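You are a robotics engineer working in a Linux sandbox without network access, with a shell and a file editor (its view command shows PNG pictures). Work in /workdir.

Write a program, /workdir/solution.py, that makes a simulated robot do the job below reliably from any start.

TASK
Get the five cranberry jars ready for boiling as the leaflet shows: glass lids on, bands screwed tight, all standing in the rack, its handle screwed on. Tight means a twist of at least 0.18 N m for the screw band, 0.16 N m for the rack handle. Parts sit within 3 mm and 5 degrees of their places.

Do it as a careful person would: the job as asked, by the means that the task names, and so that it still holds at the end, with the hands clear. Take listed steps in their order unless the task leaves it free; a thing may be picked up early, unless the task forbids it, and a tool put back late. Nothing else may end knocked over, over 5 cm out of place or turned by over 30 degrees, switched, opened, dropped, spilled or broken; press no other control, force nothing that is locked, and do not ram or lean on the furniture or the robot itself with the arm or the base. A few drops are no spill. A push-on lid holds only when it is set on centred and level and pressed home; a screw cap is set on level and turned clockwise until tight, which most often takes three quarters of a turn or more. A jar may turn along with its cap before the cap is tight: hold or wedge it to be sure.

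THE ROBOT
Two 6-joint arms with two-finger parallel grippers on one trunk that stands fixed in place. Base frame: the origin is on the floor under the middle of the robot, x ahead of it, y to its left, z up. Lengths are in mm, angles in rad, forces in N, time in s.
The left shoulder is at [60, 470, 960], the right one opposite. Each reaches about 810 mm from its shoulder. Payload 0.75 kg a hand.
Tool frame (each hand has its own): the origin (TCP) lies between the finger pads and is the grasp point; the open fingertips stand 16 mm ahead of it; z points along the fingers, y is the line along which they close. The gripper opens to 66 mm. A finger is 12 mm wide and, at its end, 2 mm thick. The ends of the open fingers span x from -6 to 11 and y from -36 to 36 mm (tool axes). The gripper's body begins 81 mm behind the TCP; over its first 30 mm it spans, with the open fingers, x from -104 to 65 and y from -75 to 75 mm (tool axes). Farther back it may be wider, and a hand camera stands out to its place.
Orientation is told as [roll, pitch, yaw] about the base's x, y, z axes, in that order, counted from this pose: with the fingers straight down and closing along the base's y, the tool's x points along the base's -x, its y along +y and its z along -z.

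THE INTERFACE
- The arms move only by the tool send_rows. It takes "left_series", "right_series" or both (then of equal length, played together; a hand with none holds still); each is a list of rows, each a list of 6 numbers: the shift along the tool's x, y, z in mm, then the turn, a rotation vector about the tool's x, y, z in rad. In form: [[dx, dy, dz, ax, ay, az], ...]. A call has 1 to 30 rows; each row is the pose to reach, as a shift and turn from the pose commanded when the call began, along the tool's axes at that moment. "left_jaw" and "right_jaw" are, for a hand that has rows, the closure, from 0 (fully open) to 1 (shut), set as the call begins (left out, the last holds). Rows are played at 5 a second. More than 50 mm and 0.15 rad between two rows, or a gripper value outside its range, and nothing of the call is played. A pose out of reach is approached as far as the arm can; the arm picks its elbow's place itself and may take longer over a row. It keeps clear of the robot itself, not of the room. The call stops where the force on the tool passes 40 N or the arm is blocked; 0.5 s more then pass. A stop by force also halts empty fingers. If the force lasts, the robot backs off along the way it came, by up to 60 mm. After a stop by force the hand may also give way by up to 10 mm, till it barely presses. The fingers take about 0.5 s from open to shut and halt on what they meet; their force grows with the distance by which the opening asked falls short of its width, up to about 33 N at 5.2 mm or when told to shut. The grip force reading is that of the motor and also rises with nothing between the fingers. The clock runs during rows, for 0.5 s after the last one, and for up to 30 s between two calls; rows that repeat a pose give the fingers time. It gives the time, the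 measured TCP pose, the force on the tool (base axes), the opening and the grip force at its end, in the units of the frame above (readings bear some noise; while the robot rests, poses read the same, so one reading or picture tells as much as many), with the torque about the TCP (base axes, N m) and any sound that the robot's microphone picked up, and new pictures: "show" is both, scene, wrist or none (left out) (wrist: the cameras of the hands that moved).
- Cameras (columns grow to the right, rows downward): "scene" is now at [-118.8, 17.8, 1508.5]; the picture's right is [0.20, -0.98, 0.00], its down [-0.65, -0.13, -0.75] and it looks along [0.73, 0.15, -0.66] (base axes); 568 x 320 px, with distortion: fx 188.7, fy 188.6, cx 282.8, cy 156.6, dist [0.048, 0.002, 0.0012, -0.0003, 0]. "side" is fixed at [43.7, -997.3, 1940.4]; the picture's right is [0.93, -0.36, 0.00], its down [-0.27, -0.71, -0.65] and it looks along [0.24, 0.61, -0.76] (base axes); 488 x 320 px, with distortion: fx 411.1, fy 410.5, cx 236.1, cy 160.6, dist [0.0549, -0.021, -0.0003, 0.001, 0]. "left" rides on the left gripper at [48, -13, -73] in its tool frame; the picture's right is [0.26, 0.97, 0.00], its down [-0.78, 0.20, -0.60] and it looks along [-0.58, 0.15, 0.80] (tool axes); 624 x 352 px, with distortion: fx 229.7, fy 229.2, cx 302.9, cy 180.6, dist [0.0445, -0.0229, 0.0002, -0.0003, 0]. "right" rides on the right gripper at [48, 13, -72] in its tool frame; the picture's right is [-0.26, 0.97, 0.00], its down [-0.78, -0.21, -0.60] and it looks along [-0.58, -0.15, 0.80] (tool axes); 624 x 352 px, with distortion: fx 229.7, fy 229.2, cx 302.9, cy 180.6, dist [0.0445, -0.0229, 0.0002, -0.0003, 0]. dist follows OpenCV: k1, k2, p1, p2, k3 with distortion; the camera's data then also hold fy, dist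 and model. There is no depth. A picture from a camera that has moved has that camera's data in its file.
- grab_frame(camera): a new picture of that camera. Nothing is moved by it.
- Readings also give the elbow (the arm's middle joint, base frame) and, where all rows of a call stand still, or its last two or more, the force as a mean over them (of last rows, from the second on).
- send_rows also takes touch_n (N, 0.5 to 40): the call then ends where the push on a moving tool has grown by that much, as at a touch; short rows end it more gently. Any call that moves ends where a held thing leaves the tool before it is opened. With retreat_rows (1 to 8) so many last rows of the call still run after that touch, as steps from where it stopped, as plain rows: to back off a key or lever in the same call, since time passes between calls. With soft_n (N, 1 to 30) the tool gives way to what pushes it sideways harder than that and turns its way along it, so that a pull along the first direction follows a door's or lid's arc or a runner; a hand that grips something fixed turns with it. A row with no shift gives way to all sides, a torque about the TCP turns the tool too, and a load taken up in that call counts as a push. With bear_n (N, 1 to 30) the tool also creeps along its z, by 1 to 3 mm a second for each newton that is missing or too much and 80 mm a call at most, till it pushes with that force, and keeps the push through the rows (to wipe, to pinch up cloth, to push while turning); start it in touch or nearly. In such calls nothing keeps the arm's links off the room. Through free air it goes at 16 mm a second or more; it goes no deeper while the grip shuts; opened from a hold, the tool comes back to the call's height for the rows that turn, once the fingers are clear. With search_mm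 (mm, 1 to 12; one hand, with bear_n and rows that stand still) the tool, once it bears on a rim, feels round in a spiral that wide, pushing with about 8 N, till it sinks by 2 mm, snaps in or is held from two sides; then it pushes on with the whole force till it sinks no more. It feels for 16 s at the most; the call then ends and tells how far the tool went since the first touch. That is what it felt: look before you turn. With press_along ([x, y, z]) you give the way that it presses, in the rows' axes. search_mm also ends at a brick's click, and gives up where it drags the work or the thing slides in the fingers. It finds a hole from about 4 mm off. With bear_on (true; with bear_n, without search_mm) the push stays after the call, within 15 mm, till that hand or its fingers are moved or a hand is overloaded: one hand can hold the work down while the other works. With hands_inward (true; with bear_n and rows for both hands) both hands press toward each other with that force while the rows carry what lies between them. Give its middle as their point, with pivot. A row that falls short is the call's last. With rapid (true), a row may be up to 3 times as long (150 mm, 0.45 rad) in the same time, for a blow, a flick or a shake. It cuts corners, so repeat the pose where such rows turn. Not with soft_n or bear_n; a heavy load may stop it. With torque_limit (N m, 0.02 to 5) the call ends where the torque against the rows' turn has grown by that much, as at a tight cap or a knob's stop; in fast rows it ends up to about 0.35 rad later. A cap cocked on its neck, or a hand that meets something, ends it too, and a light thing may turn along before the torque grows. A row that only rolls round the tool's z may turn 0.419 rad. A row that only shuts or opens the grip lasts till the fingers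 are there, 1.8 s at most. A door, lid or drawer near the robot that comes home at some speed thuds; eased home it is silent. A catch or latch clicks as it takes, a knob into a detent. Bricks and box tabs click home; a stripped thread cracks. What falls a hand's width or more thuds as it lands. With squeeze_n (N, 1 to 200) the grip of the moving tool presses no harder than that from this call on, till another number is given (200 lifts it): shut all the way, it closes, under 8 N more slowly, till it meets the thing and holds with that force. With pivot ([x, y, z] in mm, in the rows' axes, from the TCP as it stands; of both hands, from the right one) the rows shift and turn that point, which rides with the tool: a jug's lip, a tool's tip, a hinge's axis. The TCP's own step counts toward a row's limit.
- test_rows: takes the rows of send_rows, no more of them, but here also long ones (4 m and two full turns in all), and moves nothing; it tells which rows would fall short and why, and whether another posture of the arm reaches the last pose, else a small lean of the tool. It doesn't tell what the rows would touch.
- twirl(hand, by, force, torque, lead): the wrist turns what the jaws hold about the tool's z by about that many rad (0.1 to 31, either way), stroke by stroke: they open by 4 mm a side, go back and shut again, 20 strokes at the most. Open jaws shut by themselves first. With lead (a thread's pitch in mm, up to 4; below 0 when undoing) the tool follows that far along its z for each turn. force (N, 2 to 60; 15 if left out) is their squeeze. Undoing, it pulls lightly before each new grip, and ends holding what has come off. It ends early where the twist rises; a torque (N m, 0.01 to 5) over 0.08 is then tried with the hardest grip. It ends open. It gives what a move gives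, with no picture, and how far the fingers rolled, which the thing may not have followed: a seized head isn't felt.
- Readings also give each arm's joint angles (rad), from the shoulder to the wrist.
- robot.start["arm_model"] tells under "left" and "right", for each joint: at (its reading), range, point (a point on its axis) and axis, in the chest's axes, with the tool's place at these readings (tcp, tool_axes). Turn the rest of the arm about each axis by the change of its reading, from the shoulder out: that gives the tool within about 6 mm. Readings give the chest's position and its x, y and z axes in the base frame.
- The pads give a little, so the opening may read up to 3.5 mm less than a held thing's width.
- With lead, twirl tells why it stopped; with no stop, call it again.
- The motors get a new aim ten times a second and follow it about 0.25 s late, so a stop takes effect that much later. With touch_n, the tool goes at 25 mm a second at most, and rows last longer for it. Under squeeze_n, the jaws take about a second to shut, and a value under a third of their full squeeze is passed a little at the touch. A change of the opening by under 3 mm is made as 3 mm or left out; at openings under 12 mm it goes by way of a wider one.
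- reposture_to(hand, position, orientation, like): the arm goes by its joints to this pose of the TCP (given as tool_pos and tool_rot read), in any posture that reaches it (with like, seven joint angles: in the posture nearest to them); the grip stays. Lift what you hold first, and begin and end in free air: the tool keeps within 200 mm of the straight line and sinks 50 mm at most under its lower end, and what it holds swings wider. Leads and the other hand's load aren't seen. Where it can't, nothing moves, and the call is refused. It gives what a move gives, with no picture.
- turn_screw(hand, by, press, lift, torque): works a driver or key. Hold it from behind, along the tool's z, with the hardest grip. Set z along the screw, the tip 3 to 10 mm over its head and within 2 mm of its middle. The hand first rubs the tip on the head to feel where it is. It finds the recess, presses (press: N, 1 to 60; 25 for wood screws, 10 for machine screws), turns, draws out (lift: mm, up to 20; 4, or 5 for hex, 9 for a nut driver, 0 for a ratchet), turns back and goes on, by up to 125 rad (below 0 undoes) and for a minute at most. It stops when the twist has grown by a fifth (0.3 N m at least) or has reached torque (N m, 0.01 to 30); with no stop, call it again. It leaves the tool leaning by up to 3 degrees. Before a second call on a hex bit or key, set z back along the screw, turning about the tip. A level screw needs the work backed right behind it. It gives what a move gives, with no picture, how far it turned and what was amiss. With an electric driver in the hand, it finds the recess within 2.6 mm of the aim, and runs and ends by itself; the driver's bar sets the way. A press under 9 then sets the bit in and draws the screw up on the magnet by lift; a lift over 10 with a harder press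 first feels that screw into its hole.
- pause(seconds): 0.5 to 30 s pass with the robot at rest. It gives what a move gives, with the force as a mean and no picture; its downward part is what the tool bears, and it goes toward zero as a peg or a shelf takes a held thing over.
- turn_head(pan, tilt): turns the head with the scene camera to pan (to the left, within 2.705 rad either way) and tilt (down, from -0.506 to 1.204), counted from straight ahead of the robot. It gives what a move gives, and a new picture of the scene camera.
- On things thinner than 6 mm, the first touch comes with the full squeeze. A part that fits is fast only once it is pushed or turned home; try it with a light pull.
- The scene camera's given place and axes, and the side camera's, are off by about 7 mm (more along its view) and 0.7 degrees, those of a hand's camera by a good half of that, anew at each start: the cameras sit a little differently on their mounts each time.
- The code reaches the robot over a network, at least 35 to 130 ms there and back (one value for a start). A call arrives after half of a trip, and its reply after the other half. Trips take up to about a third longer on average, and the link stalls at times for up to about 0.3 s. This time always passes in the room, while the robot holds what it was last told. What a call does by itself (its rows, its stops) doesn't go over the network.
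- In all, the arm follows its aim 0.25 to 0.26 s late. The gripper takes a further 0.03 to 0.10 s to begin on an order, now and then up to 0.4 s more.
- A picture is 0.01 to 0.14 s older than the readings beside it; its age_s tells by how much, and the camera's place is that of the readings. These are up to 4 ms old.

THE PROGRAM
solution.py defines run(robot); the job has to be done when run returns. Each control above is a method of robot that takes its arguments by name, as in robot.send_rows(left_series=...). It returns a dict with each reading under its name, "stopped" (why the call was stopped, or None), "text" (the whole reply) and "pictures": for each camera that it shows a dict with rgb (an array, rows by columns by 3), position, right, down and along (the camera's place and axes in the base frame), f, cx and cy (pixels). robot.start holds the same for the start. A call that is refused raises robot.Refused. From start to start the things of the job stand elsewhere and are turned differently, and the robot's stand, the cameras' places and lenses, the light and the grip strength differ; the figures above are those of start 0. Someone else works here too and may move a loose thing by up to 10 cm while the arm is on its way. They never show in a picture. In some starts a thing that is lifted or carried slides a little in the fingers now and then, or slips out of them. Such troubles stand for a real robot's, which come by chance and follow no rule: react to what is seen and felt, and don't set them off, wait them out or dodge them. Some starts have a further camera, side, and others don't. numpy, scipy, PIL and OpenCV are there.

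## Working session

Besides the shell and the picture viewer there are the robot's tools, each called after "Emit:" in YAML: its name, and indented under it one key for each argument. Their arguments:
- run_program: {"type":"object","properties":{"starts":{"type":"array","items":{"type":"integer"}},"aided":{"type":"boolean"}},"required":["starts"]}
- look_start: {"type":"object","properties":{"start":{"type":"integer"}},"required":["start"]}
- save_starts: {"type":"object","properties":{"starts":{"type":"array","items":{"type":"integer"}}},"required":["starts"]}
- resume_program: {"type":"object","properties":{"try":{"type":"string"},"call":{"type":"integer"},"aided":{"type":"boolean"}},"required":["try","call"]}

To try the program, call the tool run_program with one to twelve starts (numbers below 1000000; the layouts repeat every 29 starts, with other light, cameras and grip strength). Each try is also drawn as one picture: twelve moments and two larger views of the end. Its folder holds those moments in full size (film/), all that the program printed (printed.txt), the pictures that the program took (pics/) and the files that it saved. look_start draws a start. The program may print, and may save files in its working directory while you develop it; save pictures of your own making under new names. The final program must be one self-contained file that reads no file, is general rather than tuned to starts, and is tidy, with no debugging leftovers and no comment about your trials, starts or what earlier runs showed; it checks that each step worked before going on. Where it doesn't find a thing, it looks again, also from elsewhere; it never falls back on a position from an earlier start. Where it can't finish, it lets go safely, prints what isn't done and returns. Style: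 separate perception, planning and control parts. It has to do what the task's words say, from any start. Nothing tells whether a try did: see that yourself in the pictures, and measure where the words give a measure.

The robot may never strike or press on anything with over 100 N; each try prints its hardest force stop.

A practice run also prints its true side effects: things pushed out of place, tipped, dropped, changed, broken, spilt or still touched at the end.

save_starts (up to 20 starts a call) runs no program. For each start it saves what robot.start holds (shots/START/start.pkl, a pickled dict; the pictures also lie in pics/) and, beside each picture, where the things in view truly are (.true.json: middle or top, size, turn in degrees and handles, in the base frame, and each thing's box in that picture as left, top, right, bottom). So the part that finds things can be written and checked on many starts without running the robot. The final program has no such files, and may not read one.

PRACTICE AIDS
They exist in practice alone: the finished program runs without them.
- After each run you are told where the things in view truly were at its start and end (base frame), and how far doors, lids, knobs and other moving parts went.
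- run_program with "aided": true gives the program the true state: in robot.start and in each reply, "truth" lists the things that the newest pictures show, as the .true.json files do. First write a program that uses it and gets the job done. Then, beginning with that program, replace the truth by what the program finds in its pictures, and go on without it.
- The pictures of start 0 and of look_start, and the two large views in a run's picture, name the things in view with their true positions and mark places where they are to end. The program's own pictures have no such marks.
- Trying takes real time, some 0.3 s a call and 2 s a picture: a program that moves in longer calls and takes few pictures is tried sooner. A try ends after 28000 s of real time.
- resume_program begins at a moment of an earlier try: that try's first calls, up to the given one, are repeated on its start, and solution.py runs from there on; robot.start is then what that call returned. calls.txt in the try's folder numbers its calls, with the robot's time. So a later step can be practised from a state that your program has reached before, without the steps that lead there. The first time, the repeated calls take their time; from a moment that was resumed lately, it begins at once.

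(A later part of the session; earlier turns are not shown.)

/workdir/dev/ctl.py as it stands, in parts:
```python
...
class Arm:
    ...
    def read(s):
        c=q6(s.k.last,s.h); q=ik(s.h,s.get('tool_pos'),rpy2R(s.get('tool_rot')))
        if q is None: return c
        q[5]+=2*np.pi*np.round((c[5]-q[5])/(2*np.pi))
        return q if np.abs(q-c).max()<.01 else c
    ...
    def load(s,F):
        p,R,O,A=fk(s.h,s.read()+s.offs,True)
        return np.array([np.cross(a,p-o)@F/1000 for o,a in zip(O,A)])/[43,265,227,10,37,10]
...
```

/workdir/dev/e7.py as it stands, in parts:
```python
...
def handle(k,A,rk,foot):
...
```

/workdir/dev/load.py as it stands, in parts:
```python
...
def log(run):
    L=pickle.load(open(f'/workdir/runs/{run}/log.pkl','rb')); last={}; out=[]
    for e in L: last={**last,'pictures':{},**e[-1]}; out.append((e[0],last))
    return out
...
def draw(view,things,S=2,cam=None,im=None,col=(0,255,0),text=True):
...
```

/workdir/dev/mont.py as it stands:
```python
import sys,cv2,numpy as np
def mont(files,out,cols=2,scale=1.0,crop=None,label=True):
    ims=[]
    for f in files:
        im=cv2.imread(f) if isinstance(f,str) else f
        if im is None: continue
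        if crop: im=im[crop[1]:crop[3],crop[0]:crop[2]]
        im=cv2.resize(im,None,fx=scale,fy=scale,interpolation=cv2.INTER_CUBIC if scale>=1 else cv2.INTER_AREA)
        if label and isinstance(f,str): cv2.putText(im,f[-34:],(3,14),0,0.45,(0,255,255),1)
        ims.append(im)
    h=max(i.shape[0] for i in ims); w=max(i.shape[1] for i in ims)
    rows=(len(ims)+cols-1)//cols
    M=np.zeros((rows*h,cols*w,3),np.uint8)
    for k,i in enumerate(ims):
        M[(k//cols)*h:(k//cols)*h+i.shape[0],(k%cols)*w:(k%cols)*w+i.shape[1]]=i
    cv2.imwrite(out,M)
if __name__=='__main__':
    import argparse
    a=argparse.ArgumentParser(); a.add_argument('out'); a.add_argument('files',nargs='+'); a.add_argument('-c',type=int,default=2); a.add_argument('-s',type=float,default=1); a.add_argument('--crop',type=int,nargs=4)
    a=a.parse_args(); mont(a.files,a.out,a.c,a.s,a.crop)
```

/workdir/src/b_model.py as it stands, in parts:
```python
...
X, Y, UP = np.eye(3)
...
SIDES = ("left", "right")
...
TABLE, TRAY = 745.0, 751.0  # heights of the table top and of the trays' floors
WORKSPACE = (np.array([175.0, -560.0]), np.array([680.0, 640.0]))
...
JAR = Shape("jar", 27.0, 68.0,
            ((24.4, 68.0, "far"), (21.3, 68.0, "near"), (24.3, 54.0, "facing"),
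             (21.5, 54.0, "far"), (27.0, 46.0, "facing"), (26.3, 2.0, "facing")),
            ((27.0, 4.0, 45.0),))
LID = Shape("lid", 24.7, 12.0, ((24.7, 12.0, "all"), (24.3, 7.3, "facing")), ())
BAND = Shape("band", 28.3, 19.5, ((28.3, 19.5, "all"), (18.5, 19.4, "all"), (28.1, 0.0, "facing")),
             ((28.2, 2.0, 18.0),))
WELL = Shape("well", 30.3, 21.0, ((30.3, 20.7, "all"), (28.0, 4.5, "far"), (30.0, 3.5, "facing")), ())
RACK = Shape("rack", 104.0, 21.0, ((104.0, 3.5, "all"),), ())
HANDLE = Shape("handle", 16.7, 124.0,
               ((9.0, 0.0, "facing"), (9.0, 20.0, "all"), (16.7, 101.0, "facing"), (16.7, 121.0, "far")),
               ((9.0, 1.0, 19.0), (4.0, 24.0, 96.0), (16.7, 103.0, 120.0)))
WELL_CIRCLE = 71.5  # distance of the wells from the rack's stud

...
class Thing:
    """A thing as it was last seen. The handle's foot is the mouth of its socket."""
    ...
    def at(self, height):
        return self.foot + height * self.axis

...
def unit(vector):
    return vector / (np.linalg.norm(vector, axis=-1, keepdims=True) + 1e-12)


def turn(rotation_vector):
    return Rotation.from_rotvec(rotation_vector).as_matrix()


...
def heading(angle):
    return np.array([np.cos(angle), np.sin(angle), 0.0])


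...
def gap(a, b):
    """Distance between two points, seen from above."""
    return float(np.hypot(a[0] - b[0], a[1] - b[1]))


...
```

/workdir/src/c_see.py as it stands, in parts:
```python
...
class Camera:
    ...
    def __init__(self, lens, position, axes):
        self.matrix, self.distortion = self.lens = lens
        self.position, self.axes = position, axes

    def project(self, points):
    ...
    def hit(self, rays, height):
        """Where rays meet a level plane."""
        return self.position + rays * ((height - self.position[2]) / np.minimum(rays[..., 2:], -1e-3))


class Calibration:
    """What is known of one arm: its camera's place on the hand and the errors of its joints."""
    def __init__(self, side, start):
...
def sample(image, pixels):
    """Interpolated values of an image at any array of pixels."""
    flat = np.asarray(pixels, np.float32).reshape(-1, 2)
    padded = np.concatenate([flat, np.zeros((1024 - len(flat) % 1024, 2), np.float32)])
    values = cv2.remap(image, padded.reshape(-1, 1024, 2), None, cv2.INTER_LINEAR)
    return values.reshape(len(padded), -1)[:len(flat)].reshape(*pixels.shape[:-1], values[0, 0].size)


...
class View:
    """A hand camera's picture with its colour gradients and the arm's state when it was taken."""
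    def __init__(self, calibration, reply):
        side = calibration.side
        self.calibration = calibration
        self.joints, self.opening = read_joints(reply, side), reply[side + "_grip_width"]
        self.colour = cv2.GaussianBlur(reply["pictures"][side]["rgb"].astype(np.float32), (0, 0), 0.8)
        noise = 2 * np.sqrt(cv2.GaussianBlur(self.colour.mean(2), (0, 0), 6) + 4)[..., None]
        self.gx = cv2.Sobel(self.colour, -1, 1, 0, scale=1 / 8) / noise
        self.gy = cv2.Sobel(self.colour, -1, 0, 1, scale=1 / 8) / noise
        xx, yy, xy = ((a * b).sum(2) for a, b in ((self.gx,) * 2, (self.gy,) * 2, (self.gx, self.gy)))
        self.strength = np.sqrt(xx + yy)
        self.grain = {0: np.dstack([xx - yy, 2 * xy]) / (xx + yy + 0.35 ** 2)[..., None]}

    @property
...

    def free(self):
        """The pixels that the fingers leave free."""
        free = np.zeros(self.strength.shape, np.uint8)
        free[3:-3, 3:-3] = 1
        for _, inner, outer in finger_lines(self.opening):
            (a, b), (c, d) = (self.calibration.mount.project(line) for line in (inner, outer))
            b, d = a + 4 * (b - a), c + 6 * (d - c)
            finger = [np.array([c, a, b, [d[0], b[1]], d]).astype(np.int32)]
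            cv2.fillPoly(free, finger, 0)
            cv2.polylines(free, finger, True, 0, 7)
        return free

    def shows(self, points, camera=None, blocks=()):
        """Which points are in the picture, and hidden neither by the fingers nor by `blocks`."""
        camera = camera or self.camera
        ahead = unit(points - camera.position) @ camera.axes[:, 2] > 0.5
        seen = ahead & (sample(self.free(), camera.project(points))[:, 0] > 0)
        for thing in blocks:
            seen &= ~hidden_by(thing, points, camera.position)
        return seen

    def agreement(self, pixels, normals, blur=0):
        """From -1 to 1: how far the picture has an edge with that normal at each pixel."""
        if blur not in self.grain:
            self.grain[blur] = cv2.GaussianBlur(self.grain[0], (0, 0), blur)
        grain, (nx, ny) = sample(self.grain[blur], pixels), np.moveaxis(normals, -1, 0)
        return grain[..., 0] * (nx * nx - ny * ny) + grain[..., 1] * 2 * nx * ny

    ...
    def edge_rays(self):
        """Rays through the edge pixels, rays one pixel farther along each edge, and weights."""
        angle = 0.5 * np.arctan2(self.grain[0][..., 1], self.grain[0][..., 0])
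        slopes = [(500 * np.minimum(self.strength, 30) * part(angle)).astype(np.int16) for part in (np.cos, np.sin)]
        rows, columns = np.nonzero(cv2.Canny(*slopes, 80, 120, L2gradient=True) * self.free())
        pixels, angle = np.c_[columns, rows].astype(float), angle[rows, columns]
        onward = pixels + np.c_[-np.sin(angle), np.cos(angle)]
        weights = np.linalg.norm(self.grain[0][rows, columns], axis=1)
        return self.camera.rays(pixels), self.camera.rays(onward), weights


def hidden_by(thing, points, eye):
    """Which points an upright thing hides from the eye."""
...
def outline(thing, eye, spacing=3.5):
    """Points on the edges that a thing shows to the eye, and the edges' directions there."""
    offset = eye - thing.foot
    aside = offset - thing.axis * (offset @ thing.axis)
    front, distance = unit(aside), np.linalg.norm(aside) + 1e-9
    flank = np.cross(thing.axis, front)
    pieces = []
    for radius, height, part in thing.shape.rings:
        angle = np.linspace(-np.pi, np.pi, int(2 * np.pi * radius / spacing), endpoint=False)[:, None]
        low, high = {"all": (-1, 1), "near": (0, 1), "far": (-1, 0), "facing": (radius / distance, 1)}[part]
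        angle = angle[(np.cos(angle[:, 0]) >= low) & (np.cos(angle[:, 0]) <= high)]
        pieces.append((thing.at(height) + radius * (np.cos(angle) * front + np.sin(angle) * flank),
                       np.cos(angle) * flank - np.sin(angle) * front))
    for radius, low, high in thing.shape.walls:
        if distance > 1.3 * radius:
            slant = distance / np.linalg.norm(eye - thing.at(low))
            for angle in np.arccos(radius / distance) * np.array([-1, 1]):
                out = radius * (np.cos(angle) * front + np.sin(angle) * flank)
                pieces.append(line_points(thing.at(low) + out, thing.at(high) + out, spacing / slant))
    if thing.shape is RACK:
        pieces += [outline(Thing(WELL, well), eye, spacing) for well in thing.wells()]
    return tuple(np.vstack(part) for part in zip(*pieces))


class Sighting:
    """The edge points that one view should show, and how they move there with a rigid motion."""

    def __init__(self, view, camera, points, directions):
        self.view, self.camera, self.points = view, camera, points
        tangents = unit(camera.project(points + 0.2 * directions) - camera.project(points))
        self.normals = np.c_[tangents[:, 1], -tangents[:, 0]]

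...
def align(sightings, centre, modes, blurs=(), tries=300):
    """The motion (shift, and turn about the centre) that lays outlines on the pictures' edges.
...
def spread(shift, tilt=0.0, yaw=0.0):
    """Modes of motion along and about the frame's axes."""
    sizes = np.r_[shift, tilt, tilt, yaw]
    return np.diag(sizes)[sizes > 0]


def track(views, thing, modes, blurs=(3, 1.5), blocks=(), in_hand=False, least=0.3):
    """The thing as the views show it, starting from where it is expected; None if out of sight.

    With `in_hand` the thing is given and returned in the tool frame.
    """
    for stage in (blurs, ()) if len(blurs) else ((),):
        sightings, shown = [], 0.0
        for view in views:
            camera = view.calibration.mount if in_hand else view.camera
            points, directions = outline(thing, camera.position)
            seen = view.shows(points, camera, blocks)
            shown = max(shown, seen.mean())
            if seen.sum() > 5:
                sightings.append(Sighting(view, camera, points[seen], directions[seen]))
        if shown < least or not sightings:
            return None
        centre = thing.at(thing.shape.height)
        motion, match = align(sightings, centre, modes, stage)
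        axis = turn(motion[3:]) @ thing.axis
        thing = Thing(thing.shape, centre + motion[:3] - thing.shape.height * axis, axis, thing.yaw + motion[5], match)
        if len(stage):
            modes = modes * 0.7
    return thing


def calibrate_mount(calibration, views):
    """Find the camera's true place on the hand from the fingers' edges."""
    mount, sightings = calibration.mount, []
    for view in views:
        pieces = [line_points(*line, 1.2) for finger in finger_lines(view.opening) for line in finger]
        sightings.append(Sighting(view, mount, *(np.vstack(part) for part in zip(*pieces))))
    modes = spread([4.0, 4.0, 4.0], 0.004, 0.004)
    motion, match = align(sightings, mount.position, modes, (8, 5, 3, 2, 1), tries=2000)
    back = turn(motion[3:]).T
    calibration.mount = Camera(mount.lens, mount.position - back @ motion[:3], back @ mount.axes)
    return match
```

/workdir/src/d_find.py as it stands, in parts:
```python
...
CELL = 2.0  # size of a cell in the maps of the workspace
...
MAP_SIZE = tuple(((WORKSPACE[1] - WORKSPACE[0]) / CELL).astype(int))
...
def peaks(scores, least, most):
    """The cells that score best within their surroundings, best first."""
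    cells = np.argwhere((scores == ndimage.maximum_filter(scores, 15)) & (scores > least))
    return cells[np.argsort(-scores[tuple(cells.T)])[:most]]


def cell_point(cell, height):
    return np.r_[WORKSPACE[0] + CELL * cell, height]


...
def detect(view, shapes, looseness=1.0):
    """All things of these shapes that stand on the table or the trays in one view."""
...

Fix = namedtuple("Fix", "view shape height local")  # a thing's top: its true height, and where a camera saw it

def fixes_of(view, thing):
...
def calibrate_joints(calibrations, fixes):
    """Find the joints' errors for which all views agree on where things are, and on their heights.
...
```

View /workdir/view/a.png

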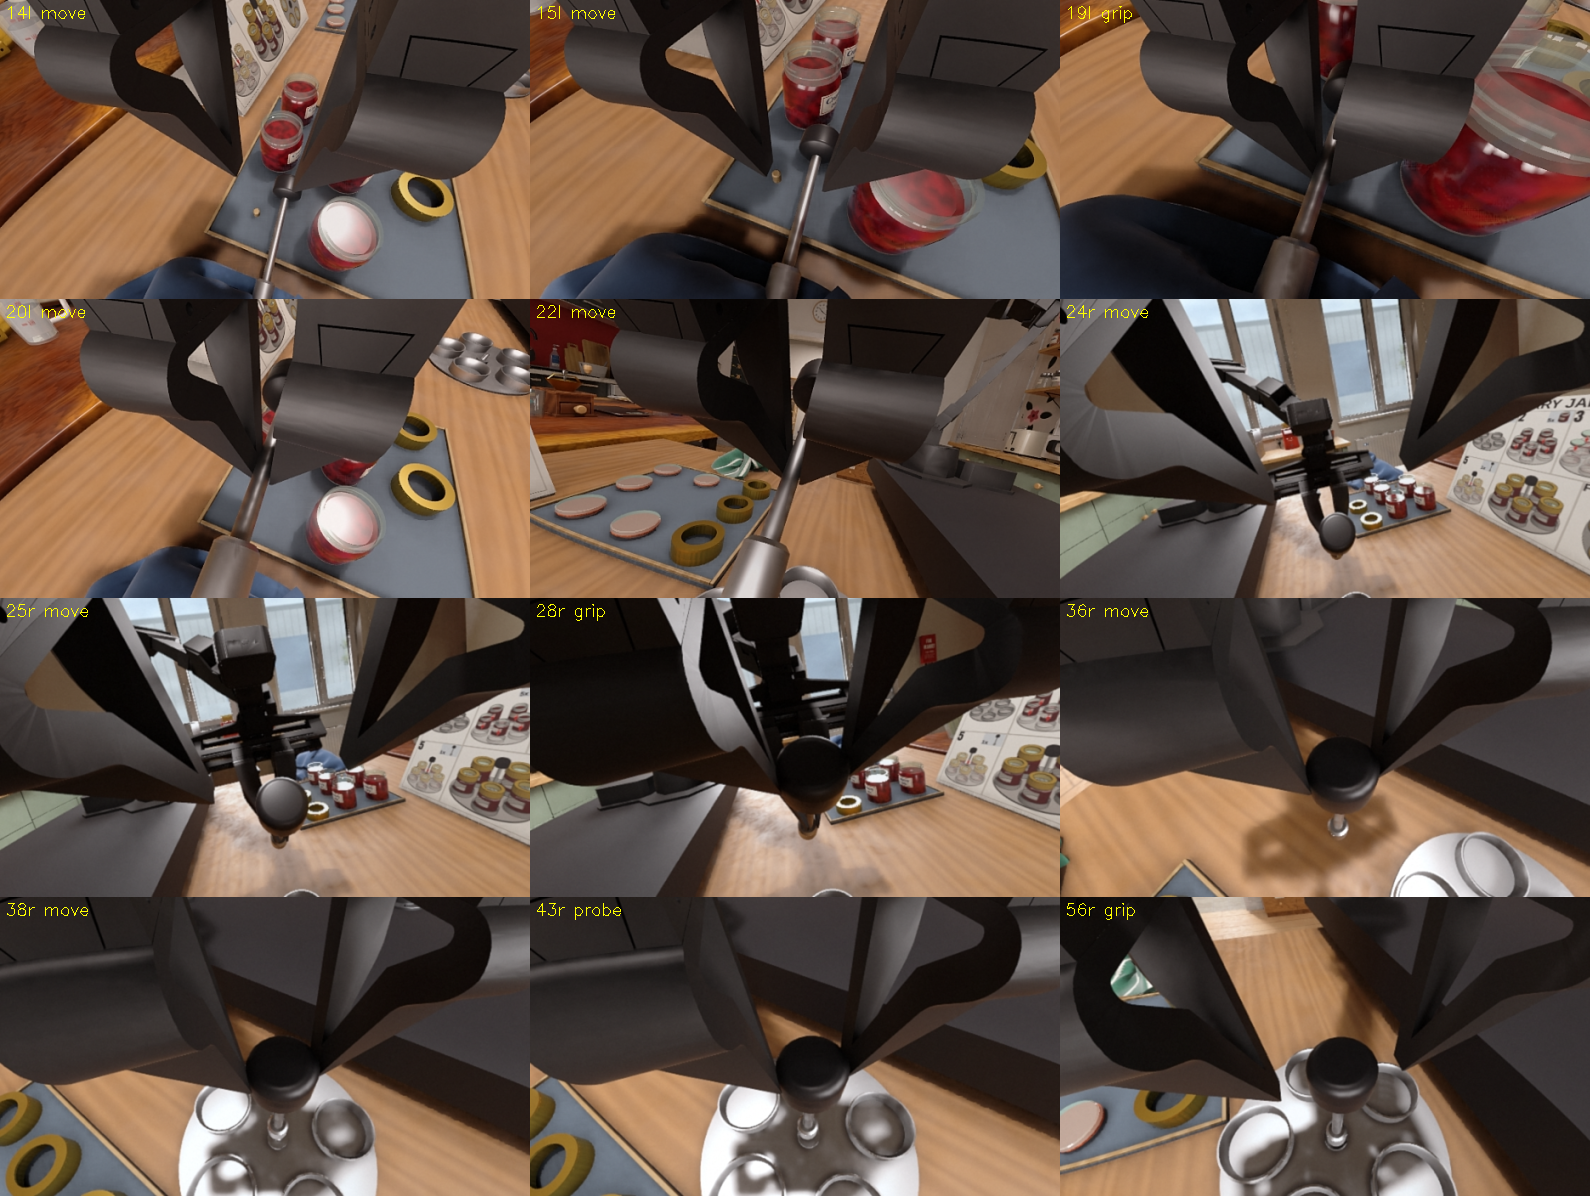

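```bash
cd /workdir; python3 - <<'E'
s=open('src/b_model.py').read()
s=s.replace('''((9.0, 0.0, "facing"), (9.0, 20.0, "all"), (16.7, 101.0, "facing"), (16.7, 121.0, "far")),''',
 '''((9.0, 0.0, "bottom"), (9.0, 20.0, "top"), (16.5, 100.5, "bottom"), (16.0, 123.0, "top")),''')
s=s.replace('''WELL_CIRCLE = 71.5''','''KNOB = 112.0  # from the mouth of the handle's socket to the middle of its knob
WELL_CIRCLE = 71.5''')
open('src/b_model.py','w').write(s)
s=open('src/c_see.py').read()
s=s.replace('''        angle = np.linspace(-np.pi, np.pi, int(2''','''        if part in ("top", "bottom"):
            part = "all" if (offset @ thing.axis > height) == (part == "top") else "facing"
        angle = np.linspace(-np.pi, np.pi, int(2''')
open('src/c_see.py','w').write(s)
s=open('src/d_find.py').read()
s=s.replace('''Fix = namedtuple(''','''def darkness_map(views, height, blocks):
    """For each cell, how black the views show the place at that height above it."""
    cells = np.indices(MAP_SIZE).reshape(2, -1).T
    points = np.c_[WORKSPACE[0] + CELL * cells, np.full(len(cells), height)]
    dark, count = np.zeros(len(cells)), np.full(len(cells), 0.7)
    for view in views:
        seen = view.shows(points, blocks=blocks)
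        dark[seen] += np.clip((95 - sample(view.colour, view.camera.project(points[seen])).max(1)) / 40, 0, 1)
        count += seen
    return ndimage.gaussian_filter((dark / count).reshape(MAP_SIZE), 7 / CELL)


def find_handle(views, others):
    """The handle, standing on its peg or lying: a black knob from which a rod leads to a socket."""
    jars, guesses = [thing for thing in others if thing.shape is JAR], []
    for height, axes in ((TRAY + KNOB, [UP]),
                         (TRAY + HANDLE.radius, [unit(heading(a) + 0.05 * UP) for a in np.arange(0, 2 * np.pi, 0.06)])):
        for cell in peaks(darkness_map(views, height, jars), 0.25, 8):
            knob = cell_point(cell, height)
            if all(gap(knob, thing.foot) > thing.shape.radius + 8 for thing in others) or height > TRAY + JAR.height:
                poses = [Thing(HANDLE, knob - KNOB * axis, axis) for axis in axes]
                guesses.append(max(poses, key=lambda pose: sum(
                    seen.view.agreement(seen.camera.project(seen.points), seen.normals, 1.5).sum()
                    for seen in sightings_of(views, pose, jars))))
    fits = [track(views, guess, spread([4, 4, 3], 0.04, 0.04), blocks=jars, least=0.6) for guess in guesses]
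    return max((fit for fit in fits if fit is not None and fit.match > 0.0), key=lambda fit: fit.match, default=None), fits


Fix = namedtuple(''')
open('src/d_find.py','w').write(s)
s=open('src/c_see.py').read()
a=s.index('def track('); b=s.index('def calibrate_mount')
s=s[:a]+'''def sightings_of(views, thing, blocks=(), in_hand=False):
    """What each view should show of a thing. With `in_hand` it is given in the tool frame."""
    sightings = []
    for view in views:
        camera = view.calibration.mount if in_hand else view.camera
        points, directions = outline(thing, camera.position)
        seen = view.shows(points, camera, blocks)
        if seen.sum() > 5:
            sightings.append(Sighting(view, camera, points[seen], directions[seen], seen.mean()))
    return sightings


def track(views, thing, modes, blurs=(3, 1.5), blocks=(), in_hand=False, least=0.3):
    """The thing as the views show it, starting from where it is expected.

    None if no view shows the share `least` of its outline.
    """
    for stage in (blurs, ()) if len(blurs) else ((),):
        sightings = sightings_of(views, thing, blocks, in_hand)
        if all(sighting.share < least for sighting in sightings):
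            return None
        centre = thing.at(thing.shape.height)
        motion, match = align(sightings, centre, modes, stage)
        axis = turn(motion[3:]) @ thing.axis
        thing = Thing(thing.shape, centre + motion[:3] - thing.shape.height * axis, axis, thing.yaw + motion[5], match)
        modes = modes * 0.7
    return thing


'''+s[b:]
s=s.replace('''    def __init__(self, view, camera, points, directions):
        self.view, self.camera, self.points = view, camera, points''','''    def __init__(self, view, camera, points, directions, share=1.0):
        self.view, self.camera, self.points, self.share = view, camera, points, share''')
s=s.replace('''        self.grain = {0: np.dstack([xx - yy, 2 * xy]) / (xx + yy + 0.35 ** 2)[..., None]}
''','''        self.grain = {0: np.dstack([xx - yy, 2 * xy]) / (xx + yy + 0.35 ** 2)[..., None]}
''')
open('src/c_see.py','w').write(s)
E
cat > dev/t22.py <<'E'
# survey -> things -> handle
exec(open('/workdir/dev/load.py').read())
from multiprocessing import Pool
def survey(run):
    L=log(run); C=[];F=[];VV={}
    for h in SIDES:
        c=Calibration(h,L[0][1]); C.append(c); R=[r for t,r in L if h in r['pictures'] and r[h+'_grip_width']>60]; V=[View(c,r) for r in R]; calibrate_mount(c,V[:4]); VV[h]=V[1:]
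        for v in V[1:]:
            for d in detect(v,(RACK,JAR,LID,BAND)): F+=fixes_of(v,d)
    calibrate_joints(C,F)
    P=[(f,f.view.camera.hit(f.view.camera.axes@f.local,f.height)) for f in F if f.shape is not WELL]; T=[]
    for f,p in P:
        m=[q for g,q in P if g.shape is f.shape and gap(p,q)<8]
        if len(m)>1 and all(gap(p,t.foot)>30 for t in T): T.append(Thing(f.shape,np.r_[np.mean(m,0)[:2],751],match=len(m)))
    return C,VV,T
def work(run):
    C,VV,T=survey(run); t=time.time(); V=VV['left']; H,fits=find_handle(V,T); t=time.time()-t
    print(run,''.join(sorted(t.shape.name[0]+str(t.match) for t in T)),'%.1fs'%t,H.foot.round(),H.at(KNOB).round(),H.axis,np.sort([f.match for f in fits if f is not None])[::-1],flush=True)
    ims=[]
    for v in V[:2]:
        im=draw(v,[H],3,text=False); u=(np.array([623,351])-v.camera.project(H.at(62)))*3; ims.append(cv2.getRectSubPix(im,(380,300),tuple(map(float,u))))
    return ims
if __name__=='__main__':
    runs=[f.split('/')[-1] for f in sorted(glob.glob('runs/015_*'))]
    with Pool(2) as p: R=p.map(work,runs)
    mont(sum(R,[]),'view/a.png',4)
E
time OMP_NUM_THREADS=1 python3 dev/t22.py
```

```text
015_start52 b4b4b5b5b7j2j3j3j4j4l3l4l4l5l6 4.4s [526. 419. 760.] [422. 460. 767.] [-0.93  0.36  0.06] [0.31 0.28 0.17 0.17 0.15 0.15 0.14 0.14 0.13 0.13 0.12 0.08 0.07]
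015_start53 b4b5b5b5b6j3j3j4j5j5l2l4l4l6l6 4.4s [638. 527. 768.] [526. 536. 772.] [-1.    0.09  0.04] [0.19 0.19 0.18 0.17 0.16 0.16 0.16 0.16 0.14 0.13 0.12 0.1  0.07]
015_start54 b4b4b5b5b7j3j3j4j4j4l4l5l5l6l7 4.4s [430. 230. 746.] [538. 255. 762.] [0.96 0.22 0.14] [0.23 0.23 0.21 0.18 0.18 0.17 0.17 0.16 0.14 0.12 0.11 0.1  0.06 0.05]
015_start55 b3b3b4b5b6j3j3j4j4j4l3l3l4l5l6 4.3s [709. 391. 761.] [597. 395. 768.] [-1.    0.03  0.06] [0.42 0.2  0.18 0.17 0.17 0.14 0.13 0.13 0.12 0.11 0.11 0.06]
015_start57 b3b3b5b5b7j2j3j4j4j5l4l4l5l5l7 3.0s [699. 523. 764.] [614. 450. 769.] [-0.75 -0.65  0.05] [0.37 0.26 0.18 0.15 0.14 0.14 0.13 0.12 0.12 0.12 0.11 0.07]
015_start56 b4b5b5b7b8j2j4j4j5j6l3l4l4l6l9 4.3s [628. 458. 751.] [628. 458. 863.] [-0.  0.  1.] [0.53 0.27 0.21 0.2  0.19 0.18 0.17 0.15 0.14 0.13 0.13 0.12 0.09 0.07]
015_start58 b4b4b5b6b9j3j3j4j4j4l3l4l5l5l6 5.0s [646. 546. 759.] [607. 441. 769.] [-0.35 -0.93  0.1 ] [0.4  0.24 0.2  0.2  0.19 0.17 0.16 0.15 0.15 0.13 0.12 0.12 0.11 0.11 0.08]
015_start60 b4b5b6b6b6j3j4j4j5j5l2l3l3l4l5 4.4s [627. 407. 750.] [627. 407. 862.] [-0.  0.  1.] [0.52 0.24 0.21 0.21 0.2  0.2  0.19 0.18 0.15 0.15 0.14 0.11 0.09 0.09]
real	0m39.306s
user	1m14.766s
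sys	0m1.700s
```

View /workdir/view/a.png

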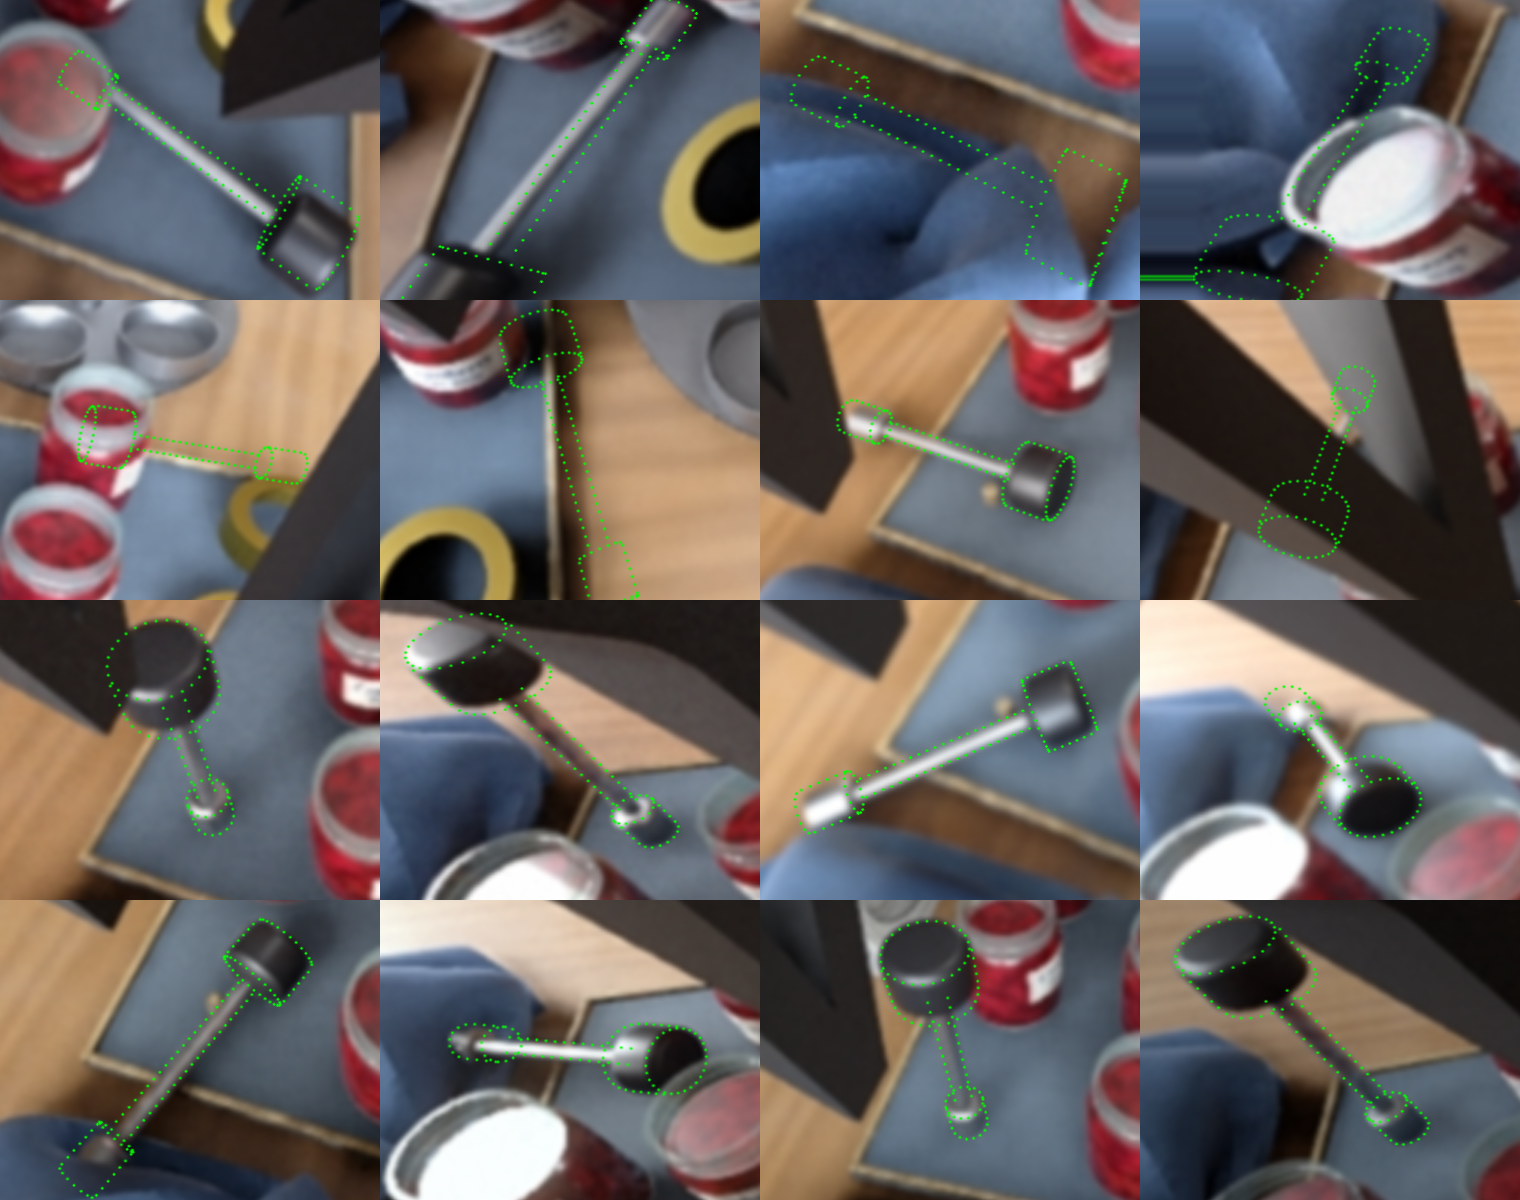

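```bash
cd /workdir; python3 dev/lp.py 015_start53 3 4 7 -c 3 -s 0.85 -o view/b.png; python3 dev/lp.py 015_start54 3 4 7 -c 3 -s 0.85 -o view/c.png; python3 dev/mont.py view/a.png view/b.png view/c.png -c 1
```

```text
(no output)
```

View /workdir/view/a.png

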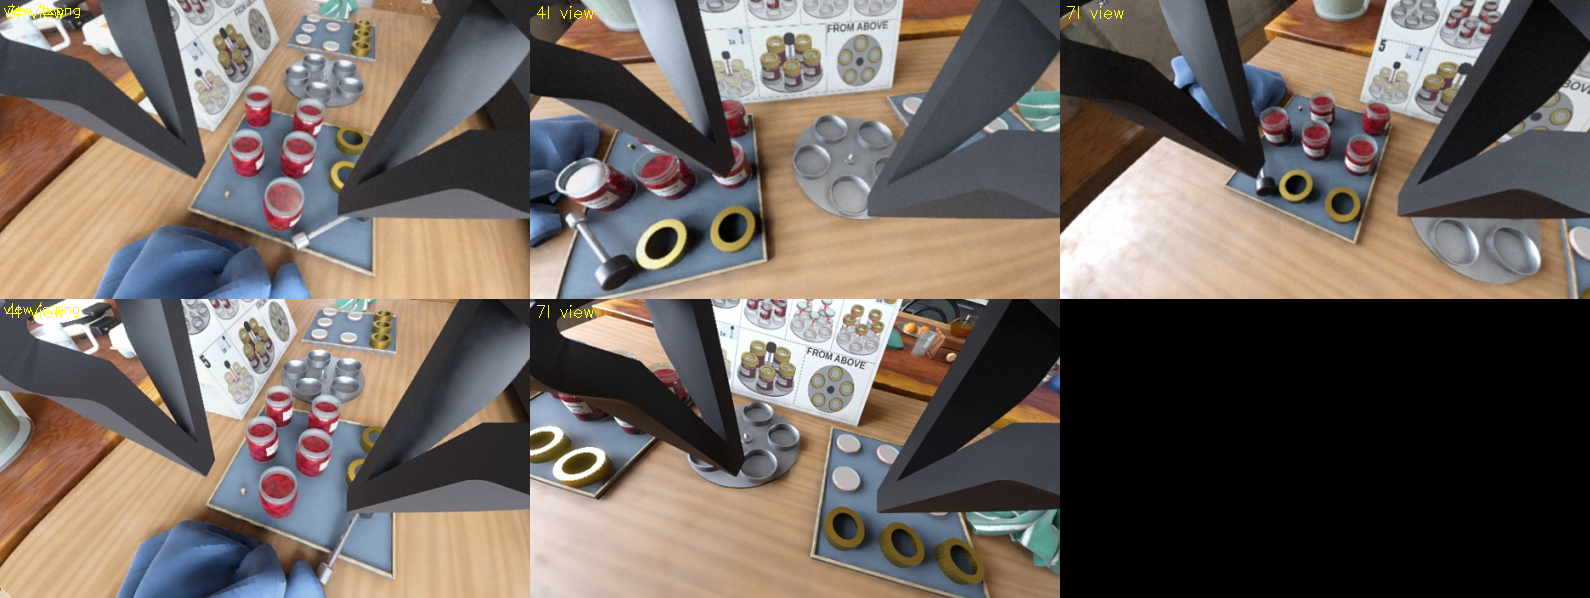

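```bash
cd /workdir; python3 - <<'E'
s=open('src/d_find.py').read()
a=s.index('def darkness_map'); b=s.index('Fix = namedtuple')
s=s[:a]+'''def blackness(colours):
    brightest = colours.max(-1)
    return np.clip((130 - brightest) / 70, 0, 1) * np.clip(2.5 - 7 * np.ptp(colours, axis=-1) / (brightest + 25), 0, 1)


def black_spots(views, height, blocks):
    """Places at a height that the views show black."""
    cells = np.indices(MAP_SIZE)[:, ::2, ::2]
    points = np.c_[WORKSPACE[0] + CELL * cells.reshape(2, -1).T, np.full(cells[0].size, height)]
    black, count = np.zeros(len(points)), np.full(len(points), 0.7)
    for view in views:
        seen = view.shows(points, blocks=blocks)
        black[seen] += blackness(sample(view.colour, view.camera.project(points[seen])))
        count += seen
    scores = ndimage.gaussian_filter((black / count).reshape(cells[0].shape), 3.5 / CELL)
    return [cell_point(2 * cell, height) for cell in peaks(scores, 0.2, 4)]


def knob_is_black(views, handle, blocks):
    knob = np.array([handle.at(z) for z in np.arange(KNOB - 6, KNOB + 7)])
    colours = [sample(view.colour, view.camera.project(knob[view.shows(knob, blocks=blocks)])) for view in views]
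    return any(len(seen) > 6 and blackness(seen).mean() > 0.3 for seen in colours)


def find_handle(views, others):
    """The handle, standing on its peg or lying: a black knob from which a rod leads to a socket."""
    def promise(pose):
        return sum(seen.view.agreement(seen.camera.project(seen.points), seen.normals, 1.5).sum()
                   for seen in sightings_of(views, pose, others))

    lying = [unit(heading(angle) + 0.05 * UP) for angle in np.arange(0, 2 * np.pi, 0.08)]
    guesses = [max((Thing(HANDLE, knob - KNOB * axis, axis) for axis in axes), key=promise)
               for height, axes in ((TRAY + KNOB, [UP]), (TRAY + HANDLE.radius, lying))
               for knob in black_spots(views, height, others)]
    fits = [track(views, guess, spread([4, 4, 3], 0.05, 0.05), blocks=others, least=0.6) for guess in guesses]
    fits = [fit for fit in fits if fit is not None and knob_is_black(views, fit, others)]
    return max(fits, key=lambda fit: fit.match, default=None), fits


'''+s[b:]
open('src/d_find.py','w').write(s)
s=open('src/c_see.py').read()
s=s.replace('''    def free(self):
        """The pixels''','''    def unmasked(self):
        """The pixels''').replace("sample(self.free(), ","sample(self.free, ").replace("* self.free())","* self.free)")
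s=s.replace('''+ 0.35 ** 2)[..., None]}
''','''+ 0.35 ** 2)[..., None]}
        self.free = self.unmasked()
''')
s=s.replace('''        for thing in blocks:
            seen &= ~hidden_by(thing, points, camera.position)''','''        for thing in blocks:
            seen[seen] = ~hidden_by(thing, points[seen], camera.position)''')
open('src/c_see.py','w').write(s)
E
sed -i "s/calibrate_mount(c,V\[:4\]); VV/calibrate_mount(c,V[:4]); [setattr(v,'free',v.unmasked()) for v in V]; VV/" dev/t22.py; sed -i "s/^    print(run,''.join/    if H is None: print(run,'NONE'); return []\n    print(run,''.join/" dev/t22.py
time OMP_NUM_THREADS=1 python3 dev/t22.py
```

```text
015_start52 b4b4b5b5b7j2j3j3j4j4l3l4l4l5l6 2.6s [526. 419. 760.] [421. 458. 769.] [-0.94  0.34  0.08] [0.31 0.26 0.17 0.15 0.15 0.14 0.14]
015_start53 b4b5b5b5b6j3j3j4j5j5l2l4l4l6l6 2.5s [384. 305. 759.] [415. 413. 765.] [0.27 0.96 0.06] [0.19 0.17 0.14 0.14 0.14 0.13 0.09]
015_start55 b3b3b4b5b6j3j3j4j4j4l3l3l4l5l6 2.4s [708. 388. 754.] [597. 395. 766.] [-0.99  0.06  0.11] [0.41 0.16 0.13 0.11 0.1  0.09]
015_start54 b4b4b5b5b7j3j3j4j4j4l4l5l5l6l7 2.5s [493. 534. 756.] [458. 429. 770.] [-0.31 -0.94  0.13] [0.43 0.18 0.18 0.16 0.16 0.12 0.09]
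015_start57 b3b3b5b5b7j2j3j4j4j5l4l4l5l5l7 2.5s [699. 522. 758.] [614. 450. 769.] [-0.76 -0.64  0.09] [0.39 0.17 0.15 0.14 0.13 0.11 0.09 0.08]
015_start56 b4b5b5b7b8j2j4j4j5j6l3l4l4l6l9 2.6s [628. 458. 751.] [628. 458. 863.] [-0.  0.  1.] [0.53 0.22 0.16 0.15 0.13 0.13 0.11 0.11]
015_start58 b4b4b5b6b9j3j3j4j4j4l3l4l5l5l6 2.5s [647. 546. 758.] [607. 441. 769.] [-0.35 -0.93  0.1 ] [0.4  0.18 0.17 0.15 0.14 0.11 0.1  0.09]
015_start60 b4b5b6b6b6j3j4j4j5j5l2l3l3l4l5 2.5s [627. 407. 750.] [627. 407. 862.] [-0.  0.  1.] [0.52 0.17 0.17 0.16 0.16 0.11 0.09 0.09]
real	0m31.415s
user	0m59.674s
sys	0m1.657s
```

```bash
cd /workdir; python3 - <<'E'
s=open('src/d_find.py').read()
a=s.index('def knob_is_black'); b=s.index('Fix = namedtuple')
s=s[:a]+'''def rod_contrast(views, knobs, axes, blocks):
    """From 0 to 1 for each pose of the handle: how its rod stands out from what is on both sides."""
    rods = knobs[:, None] - np.linspace(18, 88, 15)[:, None] * axes[:, None]
    total, count = 0.0, 10.0
    for view in views:
        camera = view.camera
        aside = unit(np.cross(axes[:, None], rods - camera.position))
        seen = view.shows(rods.reshape(-1, 3), camera, blocks).reshape(rods.shape[:2])
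        seen &= np.abs(unit(rods - camera.position) @ axes[:, :, None])[..., 0] < 0.93
        left, *rod, right = (sample(view.colour, camera.project(rods + step * aside)) for step in (-8, -1.5, 1.5, 8))
        ridge = np.linalg.norm(np.array(rod) - (left + right) / 2, axis=-1).max(0) - np.linalg.norm(left - right, axis=-1)
        total, count = total + (np.clip(ridge / 35, 0, 1) * seen).sum(1), count + seen.sum(1)
    return total / count


def find_handle(views, others):
    """The handle, standing on its peg or lying: a black knob from which a rod leads to a socket."""
    lying = [unit(heading(angle) + 0.07 * UP) for angle in np.arange(0, 2 * np.pi, 0.05)]
    shifts, fits = np.linspace(-6, 6, 5), []
    for height, poses in ((TRAY + KNOB, [(x * X + y * Y, UP) for x in shifts for y in shifts]),
                          (TRAY + HANDLE.radius, [(step * np.cross(axis, UP), axis) for axis in lying for step in shifts])):
        steps, axes = np.array(poses).transpose(1, 0, 2)
        for spot in black_spots(views, height, others):
            contrast = rod_contrast(views, spot + steps, axes, others)
            best = contrast.argmax()
            guess = Thing(HANDLE, spot + steps[best] - KNOB * axes[best], axes[best])
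            fit = track(views, guess, spread([3, 3, 2], 0.03, 0.03), blocks=others, least=0.6)
            if fit is not None and contrast[best] > 0.15:
                fits.append((fit.match * contrast[best], fit, contrast[best]))
    return max(fits, key=lambda fit: fit[0], default=(0,None))[1], fits


'''+s[b:]
open('src/d_find.py','w').write(s)
E
sed -i "s/np.sort(\[f.match for f in fits if f is not None\])\[::-1\]/[(round(f[1].match,2),round(float(f[2]),2)) for f in sorted(fits,key=lambda f:-f[0])[:4]]/" dev/t22.py
time OMP_NUM_THREADS=1 python3 dev/t22.py;  sed 's/015_/014_/' dev/t22.py > /tmp/t22b.py; OMP_NUM_THREADS=1 python3 /tmp/t22b.py
```

```text
015_start52 b4b4b5b5b7j2j3j3j4j4l3l4l4l5l6 0.7s [526. 417. 760.] [424. 465. 768.] [-0.9   0.42  0.07] [(0.44, 0.66), (0.25, 0.71), (0.18, 0.25), (0.11, 0.22)]
015_start53 b4b5b5b5b6j3j3j4j5j5l2l4l4l6l6 0.6s [501. 501. 764.] [421. 423. 768.] [-0.72 -0.69  0.03] [(0.37, 0.67), (0.16, 0.39), (0.14, 0.22), (0.1, 0.24)]
015_start54 b4b4b5b5b7j3j3j4j4j4l4l5l5l6l7 0.6s [493. 535. 755.] [458. 429. 768.] [-0.31 -0.94  0.11] [(0.38, 0.6), (0.2, 0.33), (0.18, 0.33), (0.15, 0.18)]
015_start55 b3b3b4b5b6j3j3j4j4j4l3l3l4l5l6 0.6s [708. 392. 761.] [597. 395. 768.] [-1.    0.03  0.07] [(0.42, 0.42), (0.17, 0.24), (0.12, 0.18)]
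015_start56 b4b5b5b7b8j2j4j4j5j6l3l4l4l6l9 0.6s [628. 458. 751.] [628. 458. 863.] [-0.  0.  1.] [(0.52, 0.53), (0.2, 0.39), (0.17, 0.29), (0.12, 0.2)]
015_start57 b3b3b5b5b7j2j3j4j4j5l4l4l5l5l7 0.6s [701. 520. 758.] [613. 451. 767.] [-0.78 -0.62  0.08] [(0.38, 0.68), (0.11, 0.41), (0.14, 0.2), (0.1, 0.27)]
015_start58 b4b4b5b6b9j3j3j4j4j4l3l4l5l5l6 0.6s [644. 547. 762.] [607. 442. 769.] [-0.32 -0.94  0.07] [(0.39, 0.67), (0.13, 0.31), (0.17, 0.2), (0.16, 0.16)]
015_start60 b4b5b6b6b6j3j4j4j5j5l2l3l3l4l5 0.7s [627. 407. 750.] [627. 407. 862.] [-0.  0.  1.] [(0.52, 0.64), (0.13, 0.32), (0.13, 0.26), (0.07, 0.25)]
014_start42 j2j2l2l2l2l2l3 0.2s [621. 245. 757.] [511. 261. 767.] [-0.99  0.14  0.09] [(0.21, 0.29), (0.15, 0.3), (0.27, 0.16), (0.21, 0.19)]
014_start40 b2j2j2l2l2l2l3 0.2s [606.  41. 759.] [608. 152. 767.] [0.02 1.   0.07] [(0.15, 0.5), (0.19, 0.36), (0.18, 0.25)]
014_start41 b2l2l2l2l3l3 0.2s [708. 132. 762.] [607.  82. 769.] [-0.9  -0.44  0.06] [(0.2, 0.36), (0.22, 0.32), (0.19, 0.24), (0.12, 0.2)]
014_start43 j2j2j2j3l2l2l2l2l2 0.2s [542. 382. 759.] [640. 329. 769.] [ 0.88 -0.47  0.09] [(0.44, 0.68), (0.21, 0.16), (0.1, 0.25), (0.13, 0.15)]
014_start44 j2j2l2l2l2l2l3 0.2s [624. 414. 752.] [623. 414. 864.] [-0. -0.  1.] [(0.41, 0.57), (0.17, 0.23), (0.13, 0.27), (0.12, 0.26)]
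014_start46 j2j2l2l2l2l3l3 0.2s [383. 306. 751.] [387. 305. 863.] [ 0.03 -0.01  1.  ] [(0.28, 0.26), (0.27, 0.26), (0.12, 0.43), (0.16, 0.21)]
014_start47 j2l2l2l2l2l3 0.2s [386. 315. 751.] [389. 315. 862.] [ 0.03 -0.    1.  ] [(0.26, 0.18), (0.21, 0.2), (0.23, 0.18), (0.19, 0.21)]
014_start45 j2j2j2l2l2l2l3l3 0.2s [508. 658. 758.] [533. 549. 767.] [ 0.22 -0.97  0.08] [(0.21, 0.46), (0.19, 0.25), (0.29, 0.16), (0.13, 0.22)]
014_start50 b2j2l2l2l3l3 0.2s [375. 426. 750.] [378. 428. 862.] [0.02 0.02 1.  ] [(0.22, 0.28), (0.17, 0.36), (0.28, 0.21), (0.29, 0.15)]
014_start48 j2j2j2l2l2l2l3l3 0.2s [590.  88. 756.] [589. 200. 765.] [-0.01  1.    0.09] [(0.14, 0.42), (0.16, 0.37), (0.18, 0.3), (0.24, 0.21)]
014_start49 j2l2l2l3l3 0.2s [632. 153. 761.] [521. 160. 769.] [-1.    0.07  0.07] [(0.19, 0.44), (0.2, 0.42), (0.18, 0.26), (0.13, 0.31)]
014_start51 j2j2j2j2l2l2l2l2 0.2s [522. 321. 761.] [423. 374. 768.] [-0.88  0.47  0.06] [(0.59, 0.53), (0.12, 0.25), (0.18, 0.15), (0.1, 0.24)]
real	0m21.733s
user	0m40.812s
sys	0m1.160s
```

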